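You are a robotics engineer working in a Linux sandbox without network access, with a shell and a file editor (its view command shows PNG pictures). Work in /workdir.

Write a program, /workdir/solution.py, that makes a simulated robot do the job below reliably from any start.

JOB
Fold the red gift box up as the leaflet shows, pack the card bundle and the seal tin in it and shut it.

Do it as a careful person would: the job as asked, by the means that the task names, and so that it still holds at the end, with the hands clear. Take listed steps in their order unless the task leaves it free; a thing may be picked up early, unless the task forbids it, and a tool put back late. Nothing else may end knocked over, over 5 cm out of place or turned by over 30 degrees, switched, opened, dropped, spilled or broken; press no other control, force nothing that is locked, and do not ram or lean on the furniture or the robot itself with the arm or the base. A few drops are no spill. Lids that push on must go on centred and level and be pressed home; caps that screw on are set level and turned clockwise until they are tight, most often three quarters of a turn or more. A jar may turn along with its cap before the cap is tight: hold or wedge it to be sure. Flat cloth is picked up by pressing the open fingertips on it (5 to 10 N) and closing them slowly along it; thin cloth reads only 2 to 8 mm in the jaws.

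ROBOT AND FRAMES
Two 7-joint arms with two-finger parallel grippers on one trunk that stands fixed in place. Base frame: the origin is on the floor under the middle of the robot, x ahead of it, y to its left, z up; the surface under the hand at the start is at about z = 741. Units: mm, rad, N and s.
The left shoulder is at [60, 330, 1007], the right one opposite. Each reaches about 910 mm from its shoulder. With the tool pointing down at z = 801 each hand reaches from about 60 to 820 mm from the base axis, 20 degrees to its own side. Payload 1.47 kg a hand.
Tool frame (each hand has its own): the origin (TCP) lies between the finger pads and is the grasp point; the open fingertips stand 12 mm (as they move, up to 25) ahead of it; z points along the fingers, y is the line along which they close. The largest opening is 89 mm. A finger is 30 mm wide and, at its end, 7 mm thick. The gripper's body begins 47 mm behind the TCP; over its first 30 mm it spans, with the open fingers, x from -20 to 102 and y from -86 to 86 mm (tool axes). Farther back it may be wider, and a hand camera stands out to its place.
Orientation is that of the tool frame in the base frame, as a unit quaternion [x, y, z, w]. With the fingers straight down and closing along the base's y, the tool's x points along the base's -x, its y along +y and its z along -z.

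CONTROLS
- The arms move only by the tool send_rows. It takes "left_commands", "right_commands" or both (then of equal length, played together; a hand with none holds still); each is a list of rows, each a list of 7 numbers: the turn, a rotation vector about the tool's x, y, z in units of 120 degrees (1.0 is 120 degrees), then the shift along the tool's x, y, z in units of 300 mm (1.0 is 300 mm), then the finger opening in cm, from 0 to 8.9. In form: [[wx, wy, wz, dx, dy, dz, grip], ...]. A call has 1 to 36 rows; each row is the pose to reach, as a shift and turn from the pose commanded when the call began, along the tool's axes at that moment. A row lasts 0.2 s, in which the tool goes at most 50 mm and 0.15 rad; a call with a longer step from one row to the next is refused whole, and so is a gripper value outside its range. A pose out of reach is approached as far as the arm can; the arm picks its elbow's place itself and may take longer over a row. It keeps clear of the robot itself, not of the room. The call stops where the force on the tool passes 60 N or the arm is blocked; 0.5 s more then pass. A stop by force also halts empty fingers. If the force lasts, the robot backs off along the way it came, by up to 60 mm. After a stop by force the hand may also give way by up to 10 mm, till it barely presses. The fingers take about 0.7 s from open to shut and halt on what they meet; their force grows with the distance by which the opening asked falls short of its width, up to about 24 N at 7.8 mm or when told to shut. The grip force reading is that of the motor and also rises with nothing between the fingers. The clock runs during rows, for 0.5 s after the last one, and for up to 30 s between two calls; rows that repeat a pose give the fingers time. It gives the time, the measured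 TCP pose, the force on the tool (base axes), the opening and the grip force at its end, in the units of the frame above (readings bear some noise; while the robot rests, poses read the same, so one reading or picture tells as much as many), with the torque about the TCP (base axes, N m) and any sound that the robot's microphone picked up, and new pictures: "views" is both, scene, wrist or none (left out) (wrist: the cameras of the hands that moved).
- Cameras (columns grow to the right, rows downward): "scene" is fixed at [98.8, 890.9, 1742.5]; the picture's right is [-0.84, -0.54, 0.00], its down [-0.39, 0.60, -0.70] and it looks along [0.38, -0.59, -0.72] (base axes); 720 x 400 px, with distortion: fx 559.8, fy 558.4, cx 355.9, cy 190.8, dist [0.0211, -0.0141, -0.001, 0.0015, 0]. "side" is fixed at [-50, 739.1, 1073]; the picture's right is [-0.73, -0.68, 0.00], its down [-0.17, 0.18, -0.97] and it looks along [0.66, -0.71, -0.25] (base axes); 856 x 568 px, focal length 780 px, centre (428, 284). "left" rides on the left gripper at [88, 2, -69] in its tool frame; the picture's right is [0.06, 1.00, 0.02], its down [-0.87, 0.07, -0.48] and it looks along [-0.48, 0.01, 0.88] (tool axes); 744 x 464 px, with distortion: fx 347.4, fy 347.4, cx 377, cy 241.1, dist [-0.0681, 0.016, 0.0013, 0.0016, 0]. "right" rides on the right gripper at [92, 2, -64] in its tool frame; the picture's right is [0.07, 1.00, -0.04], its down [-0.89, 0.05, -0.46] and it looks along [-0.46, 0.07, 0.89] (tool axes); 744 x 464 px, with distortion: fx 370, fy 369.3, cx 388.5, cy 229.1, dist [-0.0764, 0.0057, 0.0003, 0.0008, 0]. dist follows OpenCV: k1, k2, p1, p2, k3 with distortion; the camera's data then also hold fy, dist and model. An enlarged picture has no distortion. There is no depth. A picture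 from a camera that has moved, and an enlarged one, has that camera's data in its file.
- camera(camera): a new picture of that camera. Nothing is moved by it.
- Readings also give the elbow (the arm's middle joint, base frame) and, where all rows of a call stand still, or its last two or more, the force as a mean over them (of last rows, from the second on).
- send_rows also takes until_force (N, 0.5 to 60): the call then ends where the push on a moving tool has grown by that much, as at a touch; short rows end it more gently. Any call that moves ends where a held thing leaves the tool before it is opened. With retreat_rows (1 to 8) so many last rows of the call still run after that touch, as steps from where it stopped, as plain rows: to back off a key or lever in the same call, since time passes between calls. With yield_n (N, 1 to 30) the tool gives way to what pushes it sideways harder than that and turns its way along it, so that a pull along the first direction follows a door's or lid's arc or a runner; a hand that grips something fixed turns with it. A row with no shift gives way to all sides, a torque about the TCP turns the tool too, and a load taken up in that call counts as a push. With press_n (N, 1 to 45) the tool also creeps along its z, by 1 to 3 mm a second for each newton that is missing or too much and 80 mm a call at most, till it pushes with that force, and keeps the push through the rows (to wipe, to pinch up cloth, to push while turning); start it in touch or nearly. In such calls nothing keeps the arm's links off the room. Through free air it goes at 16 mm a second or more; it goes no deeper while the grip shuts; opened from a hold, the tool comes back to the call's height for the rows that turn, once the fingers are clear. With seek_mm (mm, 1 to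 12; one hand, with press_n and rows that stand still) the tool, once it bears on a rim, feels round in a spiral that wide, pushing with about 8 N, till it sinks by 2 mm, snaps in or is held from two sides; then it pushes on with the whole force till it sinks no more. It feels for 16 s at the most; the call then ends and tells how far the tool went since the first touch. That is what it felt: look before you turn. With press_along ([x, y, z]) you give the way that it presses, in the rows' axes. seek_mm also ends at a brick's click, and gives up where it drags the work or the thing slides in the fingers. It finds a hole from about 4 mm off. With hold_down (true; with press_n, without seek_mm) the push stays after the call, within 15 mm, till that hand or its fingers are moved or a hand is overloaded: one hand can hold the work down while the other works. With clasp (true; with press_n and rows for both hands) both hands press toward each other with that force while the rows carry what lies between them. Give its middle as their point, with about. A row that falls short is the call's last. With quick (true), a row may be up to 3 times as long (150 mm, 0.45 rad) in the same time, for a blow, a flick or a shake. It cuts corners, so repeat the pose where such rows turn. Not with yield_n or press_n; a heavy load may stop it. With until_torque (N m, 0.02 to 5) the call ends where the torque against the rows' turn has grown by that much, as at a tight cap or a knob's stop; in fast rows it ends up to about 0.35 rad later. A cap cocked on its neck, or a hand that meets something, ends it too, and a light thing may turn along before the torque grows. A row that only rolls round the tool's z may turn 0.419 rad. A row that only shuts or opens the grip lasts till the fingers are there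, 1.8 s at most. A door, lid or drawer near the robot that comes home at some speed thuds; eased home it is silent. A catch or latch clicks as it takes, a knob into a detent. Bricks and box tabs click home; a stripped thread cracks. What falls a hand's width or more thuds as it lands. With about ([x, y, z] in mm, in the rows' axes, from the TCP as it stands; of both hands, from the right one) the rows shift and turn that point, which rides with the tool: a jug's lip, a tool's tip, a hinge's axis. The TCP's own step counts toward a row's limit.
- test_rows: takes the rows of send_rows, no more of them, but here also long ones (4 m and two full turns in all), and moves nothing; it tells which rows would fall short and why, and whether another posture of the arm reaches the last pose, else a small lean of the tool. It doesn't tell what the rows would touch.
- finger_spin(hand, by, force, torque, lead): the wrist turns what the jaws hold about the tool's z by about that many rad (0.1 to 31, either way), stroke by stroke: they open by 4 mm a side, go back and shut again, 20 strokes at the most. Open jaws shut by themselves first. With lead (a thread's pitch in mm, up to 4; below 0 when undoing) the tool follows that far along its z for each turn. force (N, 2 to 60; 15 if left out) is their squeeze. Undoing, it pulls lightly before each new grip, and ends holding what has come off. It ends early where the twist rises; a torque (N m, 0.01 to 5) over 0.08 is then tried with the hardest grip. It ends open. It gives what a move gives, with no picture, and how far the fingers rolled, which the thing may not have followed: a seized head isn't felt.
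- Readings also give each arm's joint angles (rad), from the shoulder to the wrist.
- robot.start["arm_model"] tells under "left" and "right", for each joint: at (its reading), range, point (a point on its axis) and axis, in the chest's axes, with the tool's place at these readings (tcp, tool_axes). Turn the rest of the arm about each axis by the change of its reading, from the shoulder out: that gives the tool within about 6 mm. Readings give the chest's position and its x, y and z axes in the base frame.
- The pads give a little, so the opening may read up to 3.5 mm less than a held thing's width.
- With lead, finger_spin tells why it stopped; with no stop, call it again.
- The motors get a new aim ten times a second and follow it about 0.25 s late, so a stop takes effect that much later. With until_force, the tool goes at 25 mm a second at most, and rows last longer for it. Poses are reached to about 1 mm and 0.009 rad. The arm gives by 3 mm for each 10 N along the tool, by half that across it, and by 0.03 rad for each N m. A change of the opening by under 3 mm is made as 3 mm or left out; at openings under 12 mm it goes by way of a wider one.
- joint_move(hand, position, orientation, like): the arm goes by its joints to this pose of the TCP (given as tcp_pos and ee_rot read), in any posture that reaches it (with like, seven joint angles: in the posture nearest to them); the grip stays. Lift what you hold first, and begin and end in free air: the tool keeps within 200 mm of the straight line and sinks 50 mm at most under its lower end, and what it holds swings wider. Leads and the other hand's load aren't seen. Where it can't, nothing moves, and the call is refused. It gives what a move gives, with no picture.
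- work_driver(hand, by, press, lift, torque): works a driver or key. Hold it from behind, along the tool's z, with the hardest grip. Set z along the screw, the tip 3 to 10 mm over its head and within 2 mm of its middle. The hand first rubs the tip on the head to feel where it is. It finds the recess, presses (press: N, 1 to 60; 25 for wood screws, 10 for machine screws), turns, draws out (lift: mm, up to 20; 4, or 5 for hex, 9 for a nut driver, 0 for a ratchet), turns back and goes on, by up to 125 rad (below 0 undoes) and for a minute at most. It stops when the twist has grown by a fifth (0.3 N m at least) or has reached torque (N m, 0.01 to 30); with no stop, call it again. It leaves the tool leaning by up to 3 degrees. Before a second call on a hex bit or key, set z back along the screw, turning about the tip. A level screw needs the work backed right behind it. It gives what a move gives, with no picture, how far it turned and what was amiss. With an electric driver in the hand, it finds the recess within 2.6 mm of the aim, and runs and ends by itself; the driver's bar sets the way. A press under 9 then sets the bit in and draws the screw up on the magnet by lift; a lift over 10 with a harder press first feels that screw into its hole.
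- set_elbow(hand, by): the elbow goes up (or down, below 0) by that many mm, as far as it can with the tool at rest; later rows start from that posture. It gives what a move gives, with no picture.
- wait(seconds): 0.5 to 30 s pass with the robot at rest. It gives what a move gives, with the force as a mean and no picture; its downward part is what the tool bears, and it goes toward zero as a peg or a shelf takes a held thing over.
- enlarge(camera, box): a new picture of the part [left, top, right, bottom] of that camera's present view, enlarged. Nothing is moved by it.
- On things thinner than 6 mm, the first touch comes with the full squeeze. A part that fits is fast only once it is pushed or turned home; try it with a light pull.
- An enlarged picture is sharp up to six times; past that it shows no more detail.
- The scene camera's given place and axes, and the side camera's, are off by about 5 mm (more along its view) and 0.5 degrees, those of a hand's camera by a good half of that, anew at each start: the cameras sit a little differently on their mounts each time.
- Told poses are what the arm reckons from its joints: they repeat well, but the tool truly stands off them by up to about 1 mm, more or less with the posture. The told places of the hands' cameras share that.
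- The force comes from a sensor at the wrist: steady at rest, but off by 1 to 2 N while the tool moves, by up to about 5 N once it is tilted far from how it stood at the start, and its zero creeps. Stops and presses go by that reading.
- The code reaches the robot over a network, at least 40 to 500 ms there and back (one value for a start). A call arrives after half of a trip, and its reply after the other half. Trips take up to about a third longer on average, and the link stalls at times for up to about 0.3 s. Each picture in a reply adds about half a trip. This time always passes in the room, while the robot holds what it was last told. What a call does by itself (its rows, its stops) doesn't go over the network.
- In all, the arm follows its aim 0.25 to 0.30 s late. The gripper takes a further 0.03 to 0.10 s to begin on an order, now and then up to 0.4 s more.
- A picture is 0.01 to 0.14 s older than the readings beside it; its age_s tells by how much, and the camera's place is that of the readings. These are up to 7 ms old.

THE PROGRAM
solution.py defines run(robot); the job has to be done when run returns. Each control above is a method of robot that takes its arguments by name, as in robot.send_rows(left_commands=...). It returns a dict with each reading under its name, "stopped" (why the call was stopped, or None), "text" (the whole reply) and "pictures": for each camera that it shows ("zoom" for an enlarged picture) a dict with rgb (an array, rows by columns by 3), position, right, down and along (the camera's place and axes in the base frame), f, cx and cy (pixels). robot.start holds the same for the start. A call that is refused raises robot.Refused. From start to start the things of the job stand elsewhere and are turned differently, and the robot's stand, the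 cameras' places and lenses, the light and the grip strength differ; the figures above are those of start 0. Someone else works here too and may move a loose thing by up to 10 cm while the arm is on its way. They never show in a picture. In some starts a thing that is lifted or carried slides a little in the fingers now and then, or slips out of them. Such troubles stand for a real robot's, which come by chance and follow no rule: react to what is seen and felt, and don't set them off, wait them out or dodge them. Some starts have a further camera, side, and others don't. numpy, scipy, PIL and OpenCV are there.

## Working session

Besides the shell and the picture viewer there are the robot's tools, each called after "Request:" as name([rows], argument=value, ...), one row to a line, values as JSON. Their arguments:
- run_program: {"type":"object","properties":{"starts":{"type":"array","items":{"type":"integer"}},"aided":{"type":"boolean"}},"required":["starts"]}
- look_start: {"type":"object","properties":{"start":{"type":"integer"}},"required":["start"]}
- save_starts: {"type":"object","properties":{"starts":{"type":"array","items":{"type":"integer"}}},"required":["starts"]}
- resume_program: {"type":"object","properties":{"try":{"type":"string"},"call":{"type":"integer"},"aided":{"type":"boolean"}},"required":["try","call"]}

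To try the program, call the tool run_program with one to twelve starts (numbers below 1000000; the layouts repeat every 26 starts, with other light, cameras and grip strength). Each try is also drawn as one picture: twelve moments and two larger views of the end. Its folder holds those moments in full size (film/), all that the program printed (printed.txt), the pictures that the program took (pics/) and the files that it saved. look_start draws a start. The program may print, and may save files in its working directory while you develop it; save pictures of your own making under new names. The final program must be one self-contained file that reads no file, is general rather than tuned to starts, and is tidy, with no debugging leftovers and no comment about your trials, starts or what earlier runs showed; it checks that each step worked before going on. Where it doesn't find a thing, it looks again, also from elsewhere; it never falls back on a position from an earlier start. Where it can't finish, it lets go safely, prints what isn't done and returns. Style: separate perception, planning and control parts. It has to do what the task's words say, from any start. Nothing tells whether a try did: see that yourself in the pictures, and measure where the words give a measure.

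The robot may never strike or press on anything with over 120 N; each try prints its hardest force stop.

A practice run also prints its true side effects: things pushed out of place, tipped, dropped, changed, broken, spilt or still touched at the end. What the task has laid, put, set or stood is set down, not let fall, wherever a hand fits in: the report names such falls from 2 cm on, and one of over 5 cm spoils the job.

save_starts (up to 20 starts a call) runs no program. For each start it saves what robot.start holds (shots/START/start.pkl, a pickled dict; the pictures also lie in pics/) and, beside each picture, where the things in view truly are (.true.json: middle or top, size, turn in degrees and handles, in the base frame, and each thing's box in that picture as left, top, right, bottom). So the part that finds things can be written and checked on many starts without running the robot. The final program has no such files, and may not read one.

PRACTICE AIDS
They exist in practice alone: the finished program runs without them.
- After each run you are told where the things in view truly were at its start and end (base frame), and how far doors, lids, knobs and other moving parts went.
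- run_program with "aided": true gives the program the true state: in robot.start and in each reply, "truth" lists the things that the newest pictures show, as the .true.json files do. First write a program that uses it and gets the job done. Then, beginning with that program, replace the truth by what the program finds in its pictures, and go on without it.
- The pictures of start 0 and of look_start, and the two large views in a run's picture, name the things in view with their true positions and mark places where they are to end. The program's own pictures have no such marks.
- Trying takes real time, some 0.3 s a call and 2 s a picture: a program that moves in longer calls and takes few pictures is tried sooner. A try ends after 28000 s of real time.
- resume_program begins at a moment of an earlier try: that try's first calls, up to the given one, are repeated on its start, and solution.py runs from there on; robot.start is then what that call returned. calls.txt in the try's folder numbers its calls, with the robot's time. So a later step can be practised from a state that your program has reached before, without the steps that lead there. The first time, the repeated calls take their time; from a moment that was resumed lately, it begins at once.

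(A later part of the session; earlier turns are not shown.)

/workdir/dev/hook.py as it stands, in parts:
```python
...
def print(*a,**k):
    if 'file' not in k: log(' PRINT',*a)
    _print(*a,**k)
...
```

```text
truly, at the start (base frame, mm): red gift box middle [401.0, -31.0, 750.0], turned -79.0 degrees; card bundle middle [414.0, 233.0, 757.0], turned -138.0 degrees; red gift box inside top [403.0, -30.0, 752.0], turned -79.0 degrees; seal tin middle [412.0, -213.0, 757.0], turned -75.0 degrees; red gift box right side middle [423.0, -143.0, 750.0], turned to -0.0 degrees (shut 90.0, open 0.0); red gift box right front ear middle [326.0, -162.0, 750.0], turned to -0.0 degrees (shut 90.0, open 0.0); red gift box left back ear middle [473.0, 100.0, 750.0], turned to 0.0 degrees (shut 90.0, open 0.0); red gift box left side middle [379.0, 82.0, 750.0], turned to -0.0 degrees (shut 90.0, open 0.0); red gift box right back ear middle [516.0, -125.0, 750.0], turned to 0.0 degrees (shut 90.0, open 0.0); red gift box left lid wing middle [567.0, 107.0, 750.0], turned to 0.0 degrees (shut 90.0, open 0.0); red gift box front wall middle [307.0, -49.0, 750.0], turned to -0.0 degrees (shut 90.0, open 0.0); red gift box left front ear middle [282.0, 63.0, 750.0], turned to -0.0 degrees (shut 90.0, open 0.0); red gift box wall top middle [279.0, -54.0, 750.0], turned to -0.0 degrees (shut 90.0, open 0.0); red gift box back wall middle [495.0, -13.0, 750.0], turned to -0.0 degrees (shut 90.0, open 0.0); red gift box inner wall middle [252.0, -60.0, 750.0], turned to 0.0 degrees (shut 90.0, open 0.0); red gift box right lid wing middle [607.0, -97.0, 750.0], turned to 0.0 degrees (shut 90.0, open 0.0)
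truly, at the end (base frame, mm): red gift box middle [433.0, 0.0, 750.0], turned -90.0 degrees; card bundle middle [438.0, 42.0, 760.0], turned 180.0 degrees; red gift box inside top [435.0, 0.0, 752.0], turned -90.0 degrees; seal tin middle [438.0, -35.0, 760.0], turned -150.0 degrees; red gift box right back ear middle [500.0, -61.0, 775.0], turned to 89.4 degrees (shut 90.0, open 0.0); red gift box left back ear middle [501.0, 61.0, 775.0], turned to 89.4 degrees (shut 90.0, open 0.0); red gift box back wall middle [504.0, 0.0, 776.0], turned to 87.5 degrees (shut 90.0, open 0.0); red gift box lid middle [440.0, 0.0, 800.0], turned to 92.9 degrees (shut 90.0, open 0.0); red gift box right lid wing middle [437.0, -85.0, 781.0], turned to 89.4 degrees (shut 90.0, open 0.0); red gift box left lid wing middle [438.0, 85.0, 781.0], turned to 89.5 degrees (shut 90.0, open 0.0); red gift box right side middle [432.0, -89.0, 776.0], turned to 89.9 degrees (shut 90.0, open 0.0); red gift box left side middle [433.0, 90.0, 776.0], turned to 89.9 degrees (shut 90.0, open 0.0); red gift box wall top middle [365.0, 1.0, 800.0], turned to 94.8 degrees (shut 90.0, open 0.0); leaflet middle [852.0, 14.0, 881.0], turned -88.0 degrees; red gift box right front ear middle [365.0, -57.0, 775.0], turned to 89.6 degrees (shut 90.0, open 0.0); red gift box lid flap middle [374.0, 0.0, 779.0], turned to 86.8 degrees (shut 90.0, open 0.0)
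truly, parts that move: red gift box right side turns from 90 (shut) to 0 (open) degrees: -0 at the start, -0 to 146.5 on the way, 89.9 at the end; red gift box right front ear turns from 90 (shut) to 0 (open) degrees: -0 at the start, -27.9 to 152.9 on the way, 89.6 at the end; red gift box left back ear turns from 90 (shut) to 0 (open) degrees: 0 at the start, -27.9 to 159.5 on the way, 89.4 at the end; red gift box left side turns from 90 (shut) to 0 (open) degrees: -0 at the start, -0 to 146.6 on the way, 89.9 at the end; red gift box right back ear turns from 90 (shut) to 0 (open) degrees: 0 at the start, -27.9 to 158.4 on the way, 89.4 at the end; red gift box left lid wing turns from 90 (shut) to 0 (open) degrees: 0 at the start, 0 to 154.2 on the way, 89.5 at the end; red gift box front wall turns from 90 (shut) to 0 (open) degrees: -0 at the start, -0 to 90.7 on the way, 89.5 at the end; red gift box left front ear turns from 90 (shut) to 0 (open) degrees: -0 at the start, -27.9 to 154.6 on the way, 89.6 at the end
The box is folded, packed and shut.

start 1563: the program ran to its end; ended at 698 s after 306 calls; force stops 0; side effects: none; picture: runs/101_start1563/film.png
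truly, at the start (base frame, mm): red gift box middle [579.0, 41.0, 735.0], turned -118.0 degrees; card bundle middle [646.0, 281.0, 741.0], turned 129.0 degrees; red gift box inside top [581.0, 40.0, 736.0], turned -118.0 degrees; seal tin middle [594.0, -235.0, 742.0], turned -80.0 degrees; red gift box inner wall middle [450.0, 111.0, 735.0], turned to -0.0 degrees (shut 90.0, open 0.0); red gift box wall top middle [474.0, 97.0, 735.0], turned to -0.0 degrees (shut 90.0, open 0.0); red gift box front wall middle [499.0, 84.0, 735.0], turned to -0.0 degrees (shut 90.0, open 0.0); red gift box left front ear middle [549.0, 175.0, 735.0], turned to -0.0 degrees (shut 90.0, open 0.0); red gift box right side middle [530.0, -51.0, 735.0], turned to -0.0 degrees (shut 90.0, open 0.0); red gift box right front ear middle [450.0, -8.0, 735.0], turned to -0.0 degrees (shut 90.0, open 0.0); red gift box right back ear middle [609.0, -94.0, 735.0], turned to 0.0 degrees (shut 90.0, open 0.0); red gift box left side middle [628.0, 132.0, 735.0], turned to -0.0 degrees (shut 90.0, open 0.0); red gift box right lid wing middle [692.0, -126.0, 735.0], turned to 0.0 degrees (shut 90.0, open 0.0); red gift box back wall middle [659.0, -2.0, 735.0], turned to -0.0 degrees (shut 90.0, open 0.0); red gift box left back ear middle [708.0, 89.0, 735.0], turned to 0.0 degrees (shut 90.0, open 0.0)
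truly, at the end (base frame, mm): red gift box middle [473.0, 1.0, 735.0], turned -90.0 degrees; card bundle middle [476.0, 33.0, 744.0], turned -180.0 degrees; red gift box inside top [474.0, 1.0, 736.0], turned -90.0 degrees; seal tin middle [476.0, -32.0, 745.0], turned -155.0 degrees; red gift box left back ear middle [535.0, 52.0, 760.0], turned to 89.5 degrees (shut 90.0, open 0.0); red gift box right back ear middle [535.0, -50.0, 760.0], turned to 89.4 degrees (shut 90.0, open 0.0); red gift box back wall middle [539.0, 1.0, 760.0], turned to 87.5 degrees (shut 90.0, open 0.0); red gift box lid middle [480.0, 1.0, 785.0], turned to 92.4 degrees (shut 90.0, open 0.0); red gift box left lid wing middle [477.0, 75.0, 766.0], turned to 90.4 degrees (shut 90.0, open 0.0); red gift box right lid wing middle [476.0, -73.0, 766.0], turned to 89.9 degrees (shut 90.0, open 0.0); red gift box left side middle [473.0, 80.0, 760.0], turned to 90.3 degrees (shut 90.0, open 0.0); red gift box right side middle [472.0, -77.0, 760.0], turned to 90.0 degrees (shut 90.0, open 0.0); red gift box wall top middle [410.0, 2.0, 785.0], turned to 94.5 degrees (shut 90.0, open 0.0); red gift box lid flap middle [419.0, 2.0, 764.0], turned to 87.2 degrees (shut 90.0, open 0.0); red gift box left front ear middle [411.0, 52.0, 760.0], turned to 89.6 degrees (shut 90.0, open 0.0); red gift box right front ear middle [410.0, -49.0, 760.0], turned to 89.6 degrees (shut 90.0, open 0.0)
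truly, parts that move: red gift box inner wall turns from 90 (shut) to 0 (open) degrees: -0 at the start, -0.1 to 108.2 on the way, 84.7 at the end; red gift box wall top turns from 90 (shut) to 0 (open) degrees: -0 at the start, -0 to 98.3 on the way, 94.5 at the end; red gift box front wall turns from 90 (shut) to 0 (open) degrees: -0 at the start, -0 to 90.7 on the way, 89.5 at the end; red gift box left front ear turns from 90 (shut) to 0 (open) degrees: -0 at the start, -24.8 to 154.2 on the way, 89.6 at the end; red gift box right side turns from 90 (shut) to 0 (open) degrees: -0 at the start, -0 to 144.3 on the way, 90 at the end; red gift box right front ear turns from 90 (shut) to 0 (open) degrees: -0 at the start, -23 to 154.5 on the way, 89.6 at the end; red gift box right back ear turns from 90 (shut) to 0 (open) degrees: 0 at the start, -22.9 to 160.7 on the way, 89.4 at the end; red gift box left side turns from 90 (shut) to 0 (open) degrees: -0 at the start, -0 to 145 on the way, 90.3 at the end
The lid flap: the edge is not where it is seen
The box is folded, packed and shut.

start 1572: the program ran to its end; ended at 643 s after 294 calls; force stops 0; side effects: none; picture: runs/101_start1572/film.png
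truly, at the start (base frame, mm): red gift box middle [495.0, -60.0, 740.0], turned -73.0 degrees; card bundle middle [505.0, 219.0, 747.0], turned 116.0 degrees; red gift box inside top [496.0, -59.0, 742.0], turned -73.0 degrees; seal tin middle [523.0, -220.0, 747.0], turned -116.0 degrees; red gift box right front ear middle [441.0, -177.0, 740.0], turned to -0.0 degrees (shut 90.0, open 0.0); red gift box right side middle [523.0, -153.0, 740.0], turned to -0.0 degrees (shut 90.0, open 0.0); red gift box front wall middle [414.0, -84.0, 740.0], turned to -0.0 degrees (shut 90.0, open 0.0); red gift box wall top middle [389.0, -91.0, 740.0], turned to 0.0 degrees (shut 90.0, open 0.0); red gift box inner wall middle [365.0, -99.0, 740.0], turned to 0.0 degrees (shut 90.0, open 0.0); red gift box right back ear middle [603.0, -128.0, 740.0], turned to 0.0 degrees (shut 90.0, open 0.0); red gift box back wall middle [576.0, -36.0, 740.0], turned to -0.0 degrees (shut 90.0, open 0.0); red gift box left front ear middle [385.0, 8.0, 740.0], turned to -0.0 degrees (shut 90.0, open 0.0); red gift box left side middle [467.0, 33.0, 740.0], turned to -0.0 degrees (shut 90.0, open 0.0); red gift box right lid wing middle [679.0, -95.0, 740.0], turned to 0.0 degrees (shut 90.0, open 0.0); red gift box left back ear middle [547.0, 57.0, 740.0], turned to 0.0 degrees (shut 90.0, open 0.0); red gift box lid middle [652.0, -13.0, 740.0], turned to -0.0 degrees (shut 90.0, open 0.0)
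truly, at the end (base frame, mm): red gift box middle [432.0, 0.0, 740.0], turned -90.0 degrees; card bundle middle [436.0, 27.0, 750.0], turned 179.0 degrees; red gift box inside top [434.0, 0.0, 742.0], turned -90.0 degrees; seal tin middle [435.0, -34.0, 750.0], turned 168.0 degrees; red gift box right back ear middle [491.0, -50.0, 762.0], turned to 89.4 degrees (shut 90.0, open 0.0); red gift box left back ear middle [492.0, 49.0, 762.0], turned to 89.4 degrees (shut 90.0, open 0.0); red gift box back wall middle [496.0, 0.0, 763.0], turned to 87.2 degrees (shut 90.0, open 0.0); red gift box lid middle [439.0, 0.0, 784.0], turned to 93.7 degrees (shut 90.0, open 0.0); red gift box right lid wing middle [437.0, -70.0, 768.0], turned to 89.2 degrees (shut 90.0, open 0.0); red gift box left lid wing middle [437.0, 71.0, 768.0], turned to 88.5 degrees (shut 90.0, open 0.0); red gift box right side middle [432.0, -75.0, 763.0], turned to 89.7 degrees (shut 90.0, open 0.0); red gift box left side middle [433.0, 75.0, 763.0], turned to 89.7 degrees (shut 90.0, open 0.0); red gift box wall top middle [373.0, 0.0, 785.0], turned to 93.4 degrees (shut 90.0, open 0.0); red gift box right front ear middle [373.0, -47.0, 763.0], turned to 89.5 degrees (shut 90.0, open 0.0); red gift box lid flap middle [382.0, 0.0, 765.0], turned to 85.9 degrees (shut 90.0, open 0.0); red gift box left front ear middle [374.0, 48.0, 763.0], turned to 89.5 degrees (shut 90.0, open 0.0)
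truly, parts that move: red gift box right front ear turns from 90 (shut) to 0 (open) degrees: -0 at the start, -23 to 153.8 on the way, 89.5 at the end; red gift box right side turns from 90 (shut) to 0 (open) degrees: -0 at the start, -0 to 144.2 on the way, 89.7 at the end; red gift box front wall turns from 90 (shut) to 0 (open) degrees: -0 at the start, -0 to 92.6 on the way, 89.4 at the end; red gift box wall top turns from 90 (shut) to 0 (open) degrees: 0 at the start, 0 to 94.4 on the way, 93.4 at the end; red gift box inner wall turns from 90 (shut) to 0 (open) degrees: 0 at the start, 0 to 109.6 on the way, 85.7 at the end; red gift box right back ear turns from 90 (shut) to 0 (open) degrees: 0 at the start, -23 to 158.4 on the way, 89.4 at the end; red gift box back wall turns from 90 (shut) to 0 (open) degrees: -0 at the start, -0.4 to 90.7 on the way, 87.2 at the end; red gift box left front ear turns from 90 (shut) to 0 (open) degrees: -0 at the start, -21.4 to 154.8 on the way, 89.5 at the end
The box is folded, packed and shut.

start 1583: the program ran to its end; ended at 751 s after 328 calls; force stops 0; side effects: none; picture: runs/101_start1583/film.png
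truly, at the start (base frame, mm): red gift box middle [455.0, -50.0, 733.0], turned -112.0 degrees; card bundle middle [511.0, 226.0, 740.0], turned -118.0 degrees; red gift box inside top [456.0, -50.0, 735.0], turned -112.0 degrees; seal tin middle [408.0, -236.0, 741.0], turned -102.0 degrees; red gift box left front ear middle [411.0, 92.0, 733.0], turned to -0.0 degrees (shut 90.0, open 0.0); red gift box left side middle [498.0, 58.0, 733.0], turned to -0.0 degrees (shut 90.0, open 0.0); red gift box right back ear middle [497.0, -191.0, 733.0], turned to 0.0 degrees (shut 90.0, open 0.0); red gift box right side middle [412.0, -157.0, 733.0], turned to -0.0 degrees (shut 90.0, open 0.0); red gift box front wall middle [370.0, -16.0, 733.0], turned to -0.0 degrees (shut 90.0, open 0.0); red gift box wall top middle [342.0, -5.0, 733.0], turned to -0.0 degrees (shut 90.0, open 0.0); red gift box right lid wing middle [584.0, -214.0, 733.0], turned to 0.0 degrees (shut 90.0, open 0.0); red gift box left back ear middle [582.0, 24.0, 733.0], turned to 0.0 degrees (shut 90.0, open 0.0); red gift box right front ear middle [325.0, -123.0, 733.0], turned to -0.0 degrees (shut 90.0, open 0.0); red gift box inner wall middle [315.0, 6.0, 733.0], turned to -0.0 degrees (shut 90.0, open 0.0); red gift box back wall middle [540.0, -83.0, 733.0], turned to -0.0 degrees (shut 90.0, open 0.0); red gift box lid middle [620.0, -115.0, 733.0], turned to -0.0 degrees (shut 90.0, open 0.0)
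truly, at the end (base frame, mm): red gift box middle [433.0, -9.0, 733.0], turned -91.0 degrees; card bundle middle [438.0, 31.0, 743.0], turned 179.0 degrees; red gift box inside top [434.0, -9.0, 735.0], turned -91.0 degrees; seal tin middle [437.0, -45.0, 744.0], turned -178.0 degrees; red gift box left back ear middle [495.0, 49.0, 759.0], turned to 89.8 degrees (shut 90.0, open 0.0); red gift box right back ear middle [493.0, -70.0, 759.0], turned to 89.8 degrees (shut 90.0, open 0.0); red gift box back wall middle [499.0, -10.0, 759.0], turned to 87.6 degrees (shut 90.0, open 0.0); red gift box lid middle [440.0, -10.0, 786.0], turned to 92.0 degrees (shut 90.0, open 0.0); red gift box right lid wing middle [435.0, -94.0, 766.0], turned to 90.5 degrees (shut 90.0, open 0.0); red gift box left lid wing middle [438.0, 75.0, 766.0], turned to 90.6 degrees (shut 90.0, open 0.0); red gift box right side middle [431.0, -98.0, 760.0], turned to 91.4 degrees (shut 90.0, open 0.0); red gift box left side middle [434.0, 79.0, 760.0], turned to 91.3 degrees (shut 90.0, open 0.0); red gift box wall top middle [371.0, -9.0, 785.0], turned to 93.7 degrees (shut 90.0, open 0.0); red gift box lid flap middle [379.0, -9.0, 765.0], turned to 87.6 degrees (shut 90.0, open 0.0); red gift box right front ear middle [370.0, -66.0, 759.0], turned to 89.6 degrees (shut 90.0, open 0.0); red gift box left front ear middle [372.0, 48.0, 759.0], turned to 89.6 degrees (shut 90.0, open 0.0)
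truly, parts that move: red gift box left front ear turns from 90 (shut) to 0 (open) degrees: -0 at the start, -27.9 to 161.8 on the way, 89.6 at the end; red gift box left side turns from 90 (shut) to 0 (open) degrees: -0 at the start, -0 to 146.6 on the way, 91.3 at the end; red gift box right back ear turns from 90 (shut) to 0 (open) degrees: 0 at the start, -27.9 to 159.8 on the way, 89.8 at the end; red gift box right side turns from 90 (shut) to 0 (open) degrees: -0 at the start, -0 to 146.6 on the way, 91.4 at the end; red gift box front wall turns from 90 (shut) to 0 (open) degrees: -0 at the start, -0 to 90.6 on the way, 89.5 at the end; red gift box wall top turns from 90 (shut) to 0 (open) degrees: -0 at the start, -0 to 97.2 on the way, 93.7 at the end; red gift box right lid wing turns from 90 (shut) to 0 (open) degrees: 0 at the start, 0 to 155.4 on the way, 90.5 at the end; red gift box left back ear turns from 90 (shut) to 0 (open) degrees: 0 at the start, -27.9 to 159.6 on the way, 89.8 at the end
The lid flap: the edge is not where it is seen
Packing the card bundle: the card bundle slipped from the fingers
The box is folded, packed and shut.
```

```bash
cd /workdir && cmp solution.py dev/solution_101.py && echo SAME && wc -l solution.py && ls -d runs/101_* && grep -nE "open\(|imwrite|pickle|np\.save|truth|\.save\(" solution.py | head -20
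```

```text
SAME
1567 solution.py
runs/101_start1322
runs/101_start1560
runs/101_start1561
runs/101_start1563
runs/101_start1565
runs/101_start1566
runs/101_start1572
runs/101_start1579
runs/101_start1580
runs/101_start1581
runs/101_start1582
runs/101_start1583
```

```bash
cd /workdir && ls runs/101_start1579 runs/101_start1579/film 2>/dev/null | head -50; cat runs/101_start1579/printed.txt | head -60
```

```text
runs/101_start1579:
calls.txt
film
film.png
pics
printed.txt
solution.py

runs/101_start1579/film:
00_0s.png
01_27s.png
02_65s.png
03_88s.png
04_135s.png
05_173s.png
06_243s.png
07_305s.png
08_438s.png
09_546s.png
10_721s.png
11_799s.png
The box is folded, packed and shut.
```

View /workdir/runs/101_start1579/film.png

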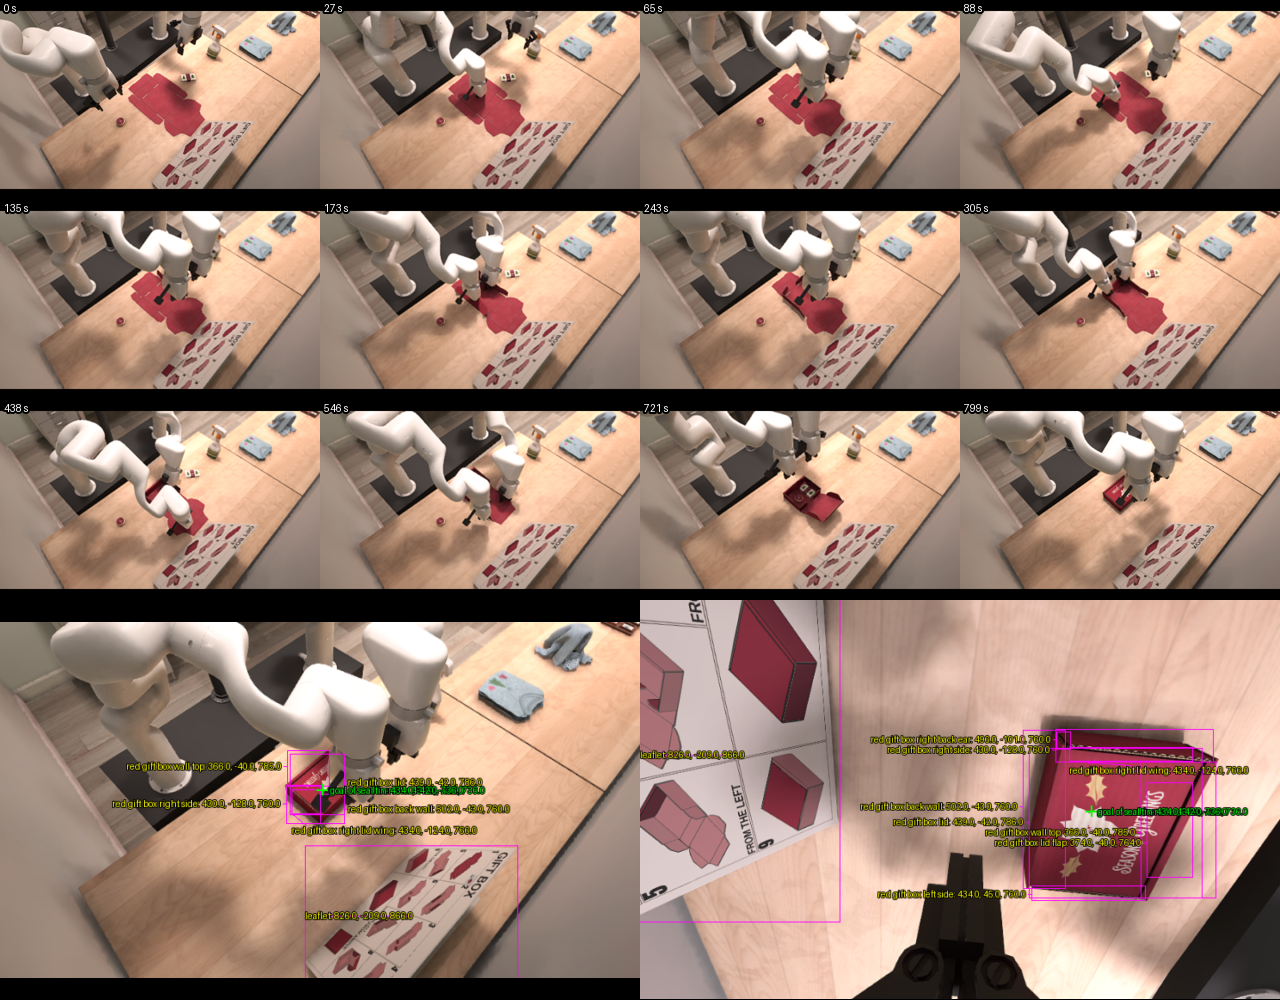

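```bash
cd /workdir && for d in runs/101_*; do echo "$d: $(cat $d/printed.txt | tr '\n' '|')"; cmp $d/solution.py solution.py; done
python - <<'E'
from PIL import Image, ImageDraw
import glob
ims=[]
for d in sorted(glob.glob('runs/101_*')):
    f=sorted(glob.glob(d+'/film/*.png'))[-1]
    im=Image.open(f).convert('RGB'); print(d,im.size)
    im=im.resize((520,int(520*im.size[1]/im.size[0])))
    ImageDraw.Draw(im).text((4,4),d[-4:],fill=(255,255,0))
    ims.append(im)
w,h=ims[0].size
S=Image.new('RGB',(w*3,h*4))
for i,im in enumerate(ims): S.paste(im,((i%3)*w,(i//3)*h))
S.save('/tmp/ends101.png')
E
```

```text
runs/101_start1322: The box is folded, packed and shut.|
runs/101_start1560: The box is folded, packed and shut.|
runs/101_start1561: The box is folded, packed and shut.|
runs/101_start1563: The lid flap: the edge is not where it is seen|The box is folded, packed and shut.|
runs/101_start1565: The box is folded, packed and shut.|
runs/101_start1566: The box is folded, packed and shut.|
runs/101_start1572: The box is folded, packed and shut.|
runs/101_start1579: The box is folded, packed and shut.|
runs/101_start1580: The box is folded, packed and shut.|
runs/101_start1581: The box is folded, packed and shut.|
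runs/101_start1582: The box is folded, packed and shut.|
runs/101_start1583: The lid flap: the edge is not where it is seen|Packing the card bundle: the card bundle slipped from the fingers|The box is folded, packed and shut.|
runs/101_start1322 (640, 400)
runs/101_start1560 (640, 400)
runs/101_start1561 (640, 400)
runs/101_start1563 (640, 400)
runs/101_start1565 (640, 400)
runs/101_start1566 (640, 400)
runs/101_start1572 (640, 400)
runs/101_start1579 (640, 400)
runs/101_start1580 (640, 400)
runs/101_start1581 (640, 400)
runs/101_start1582 (640, 400)
runs/101_start1583 (640, 400)
```

View /tmp/ends101.png

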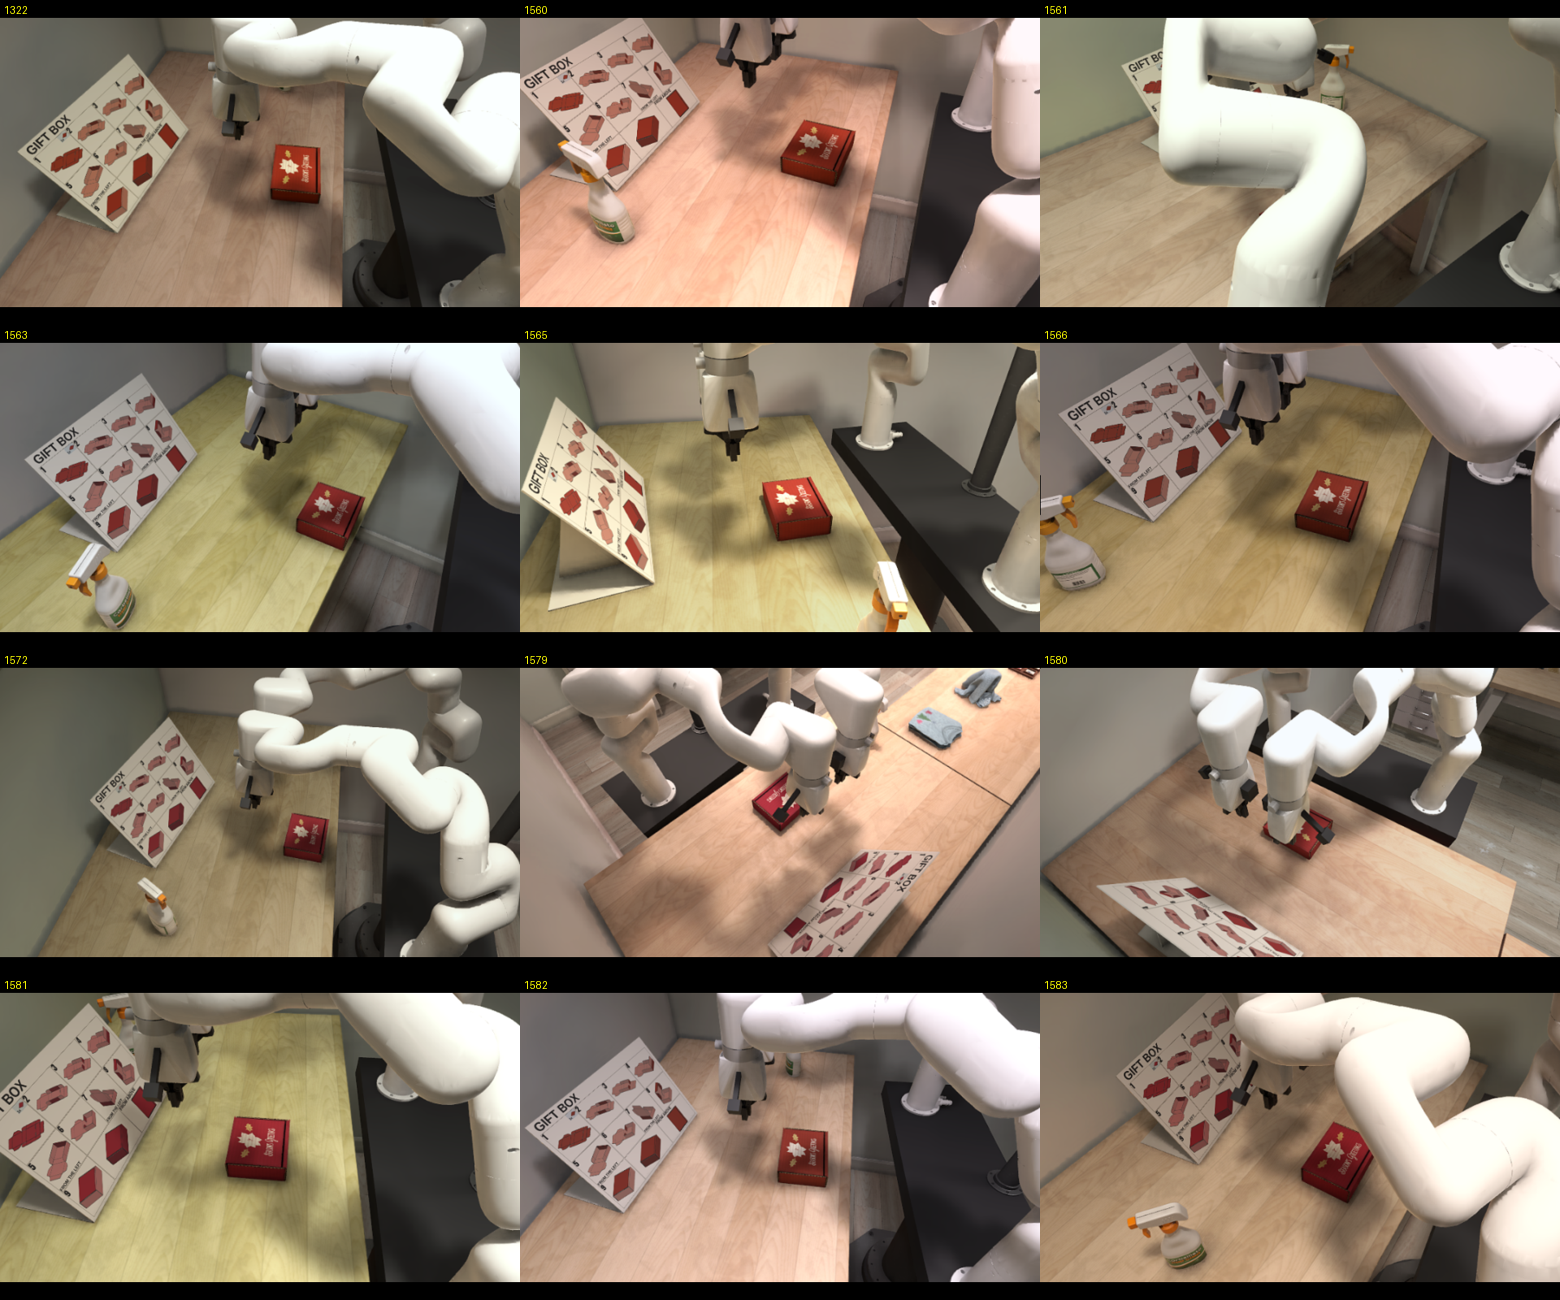

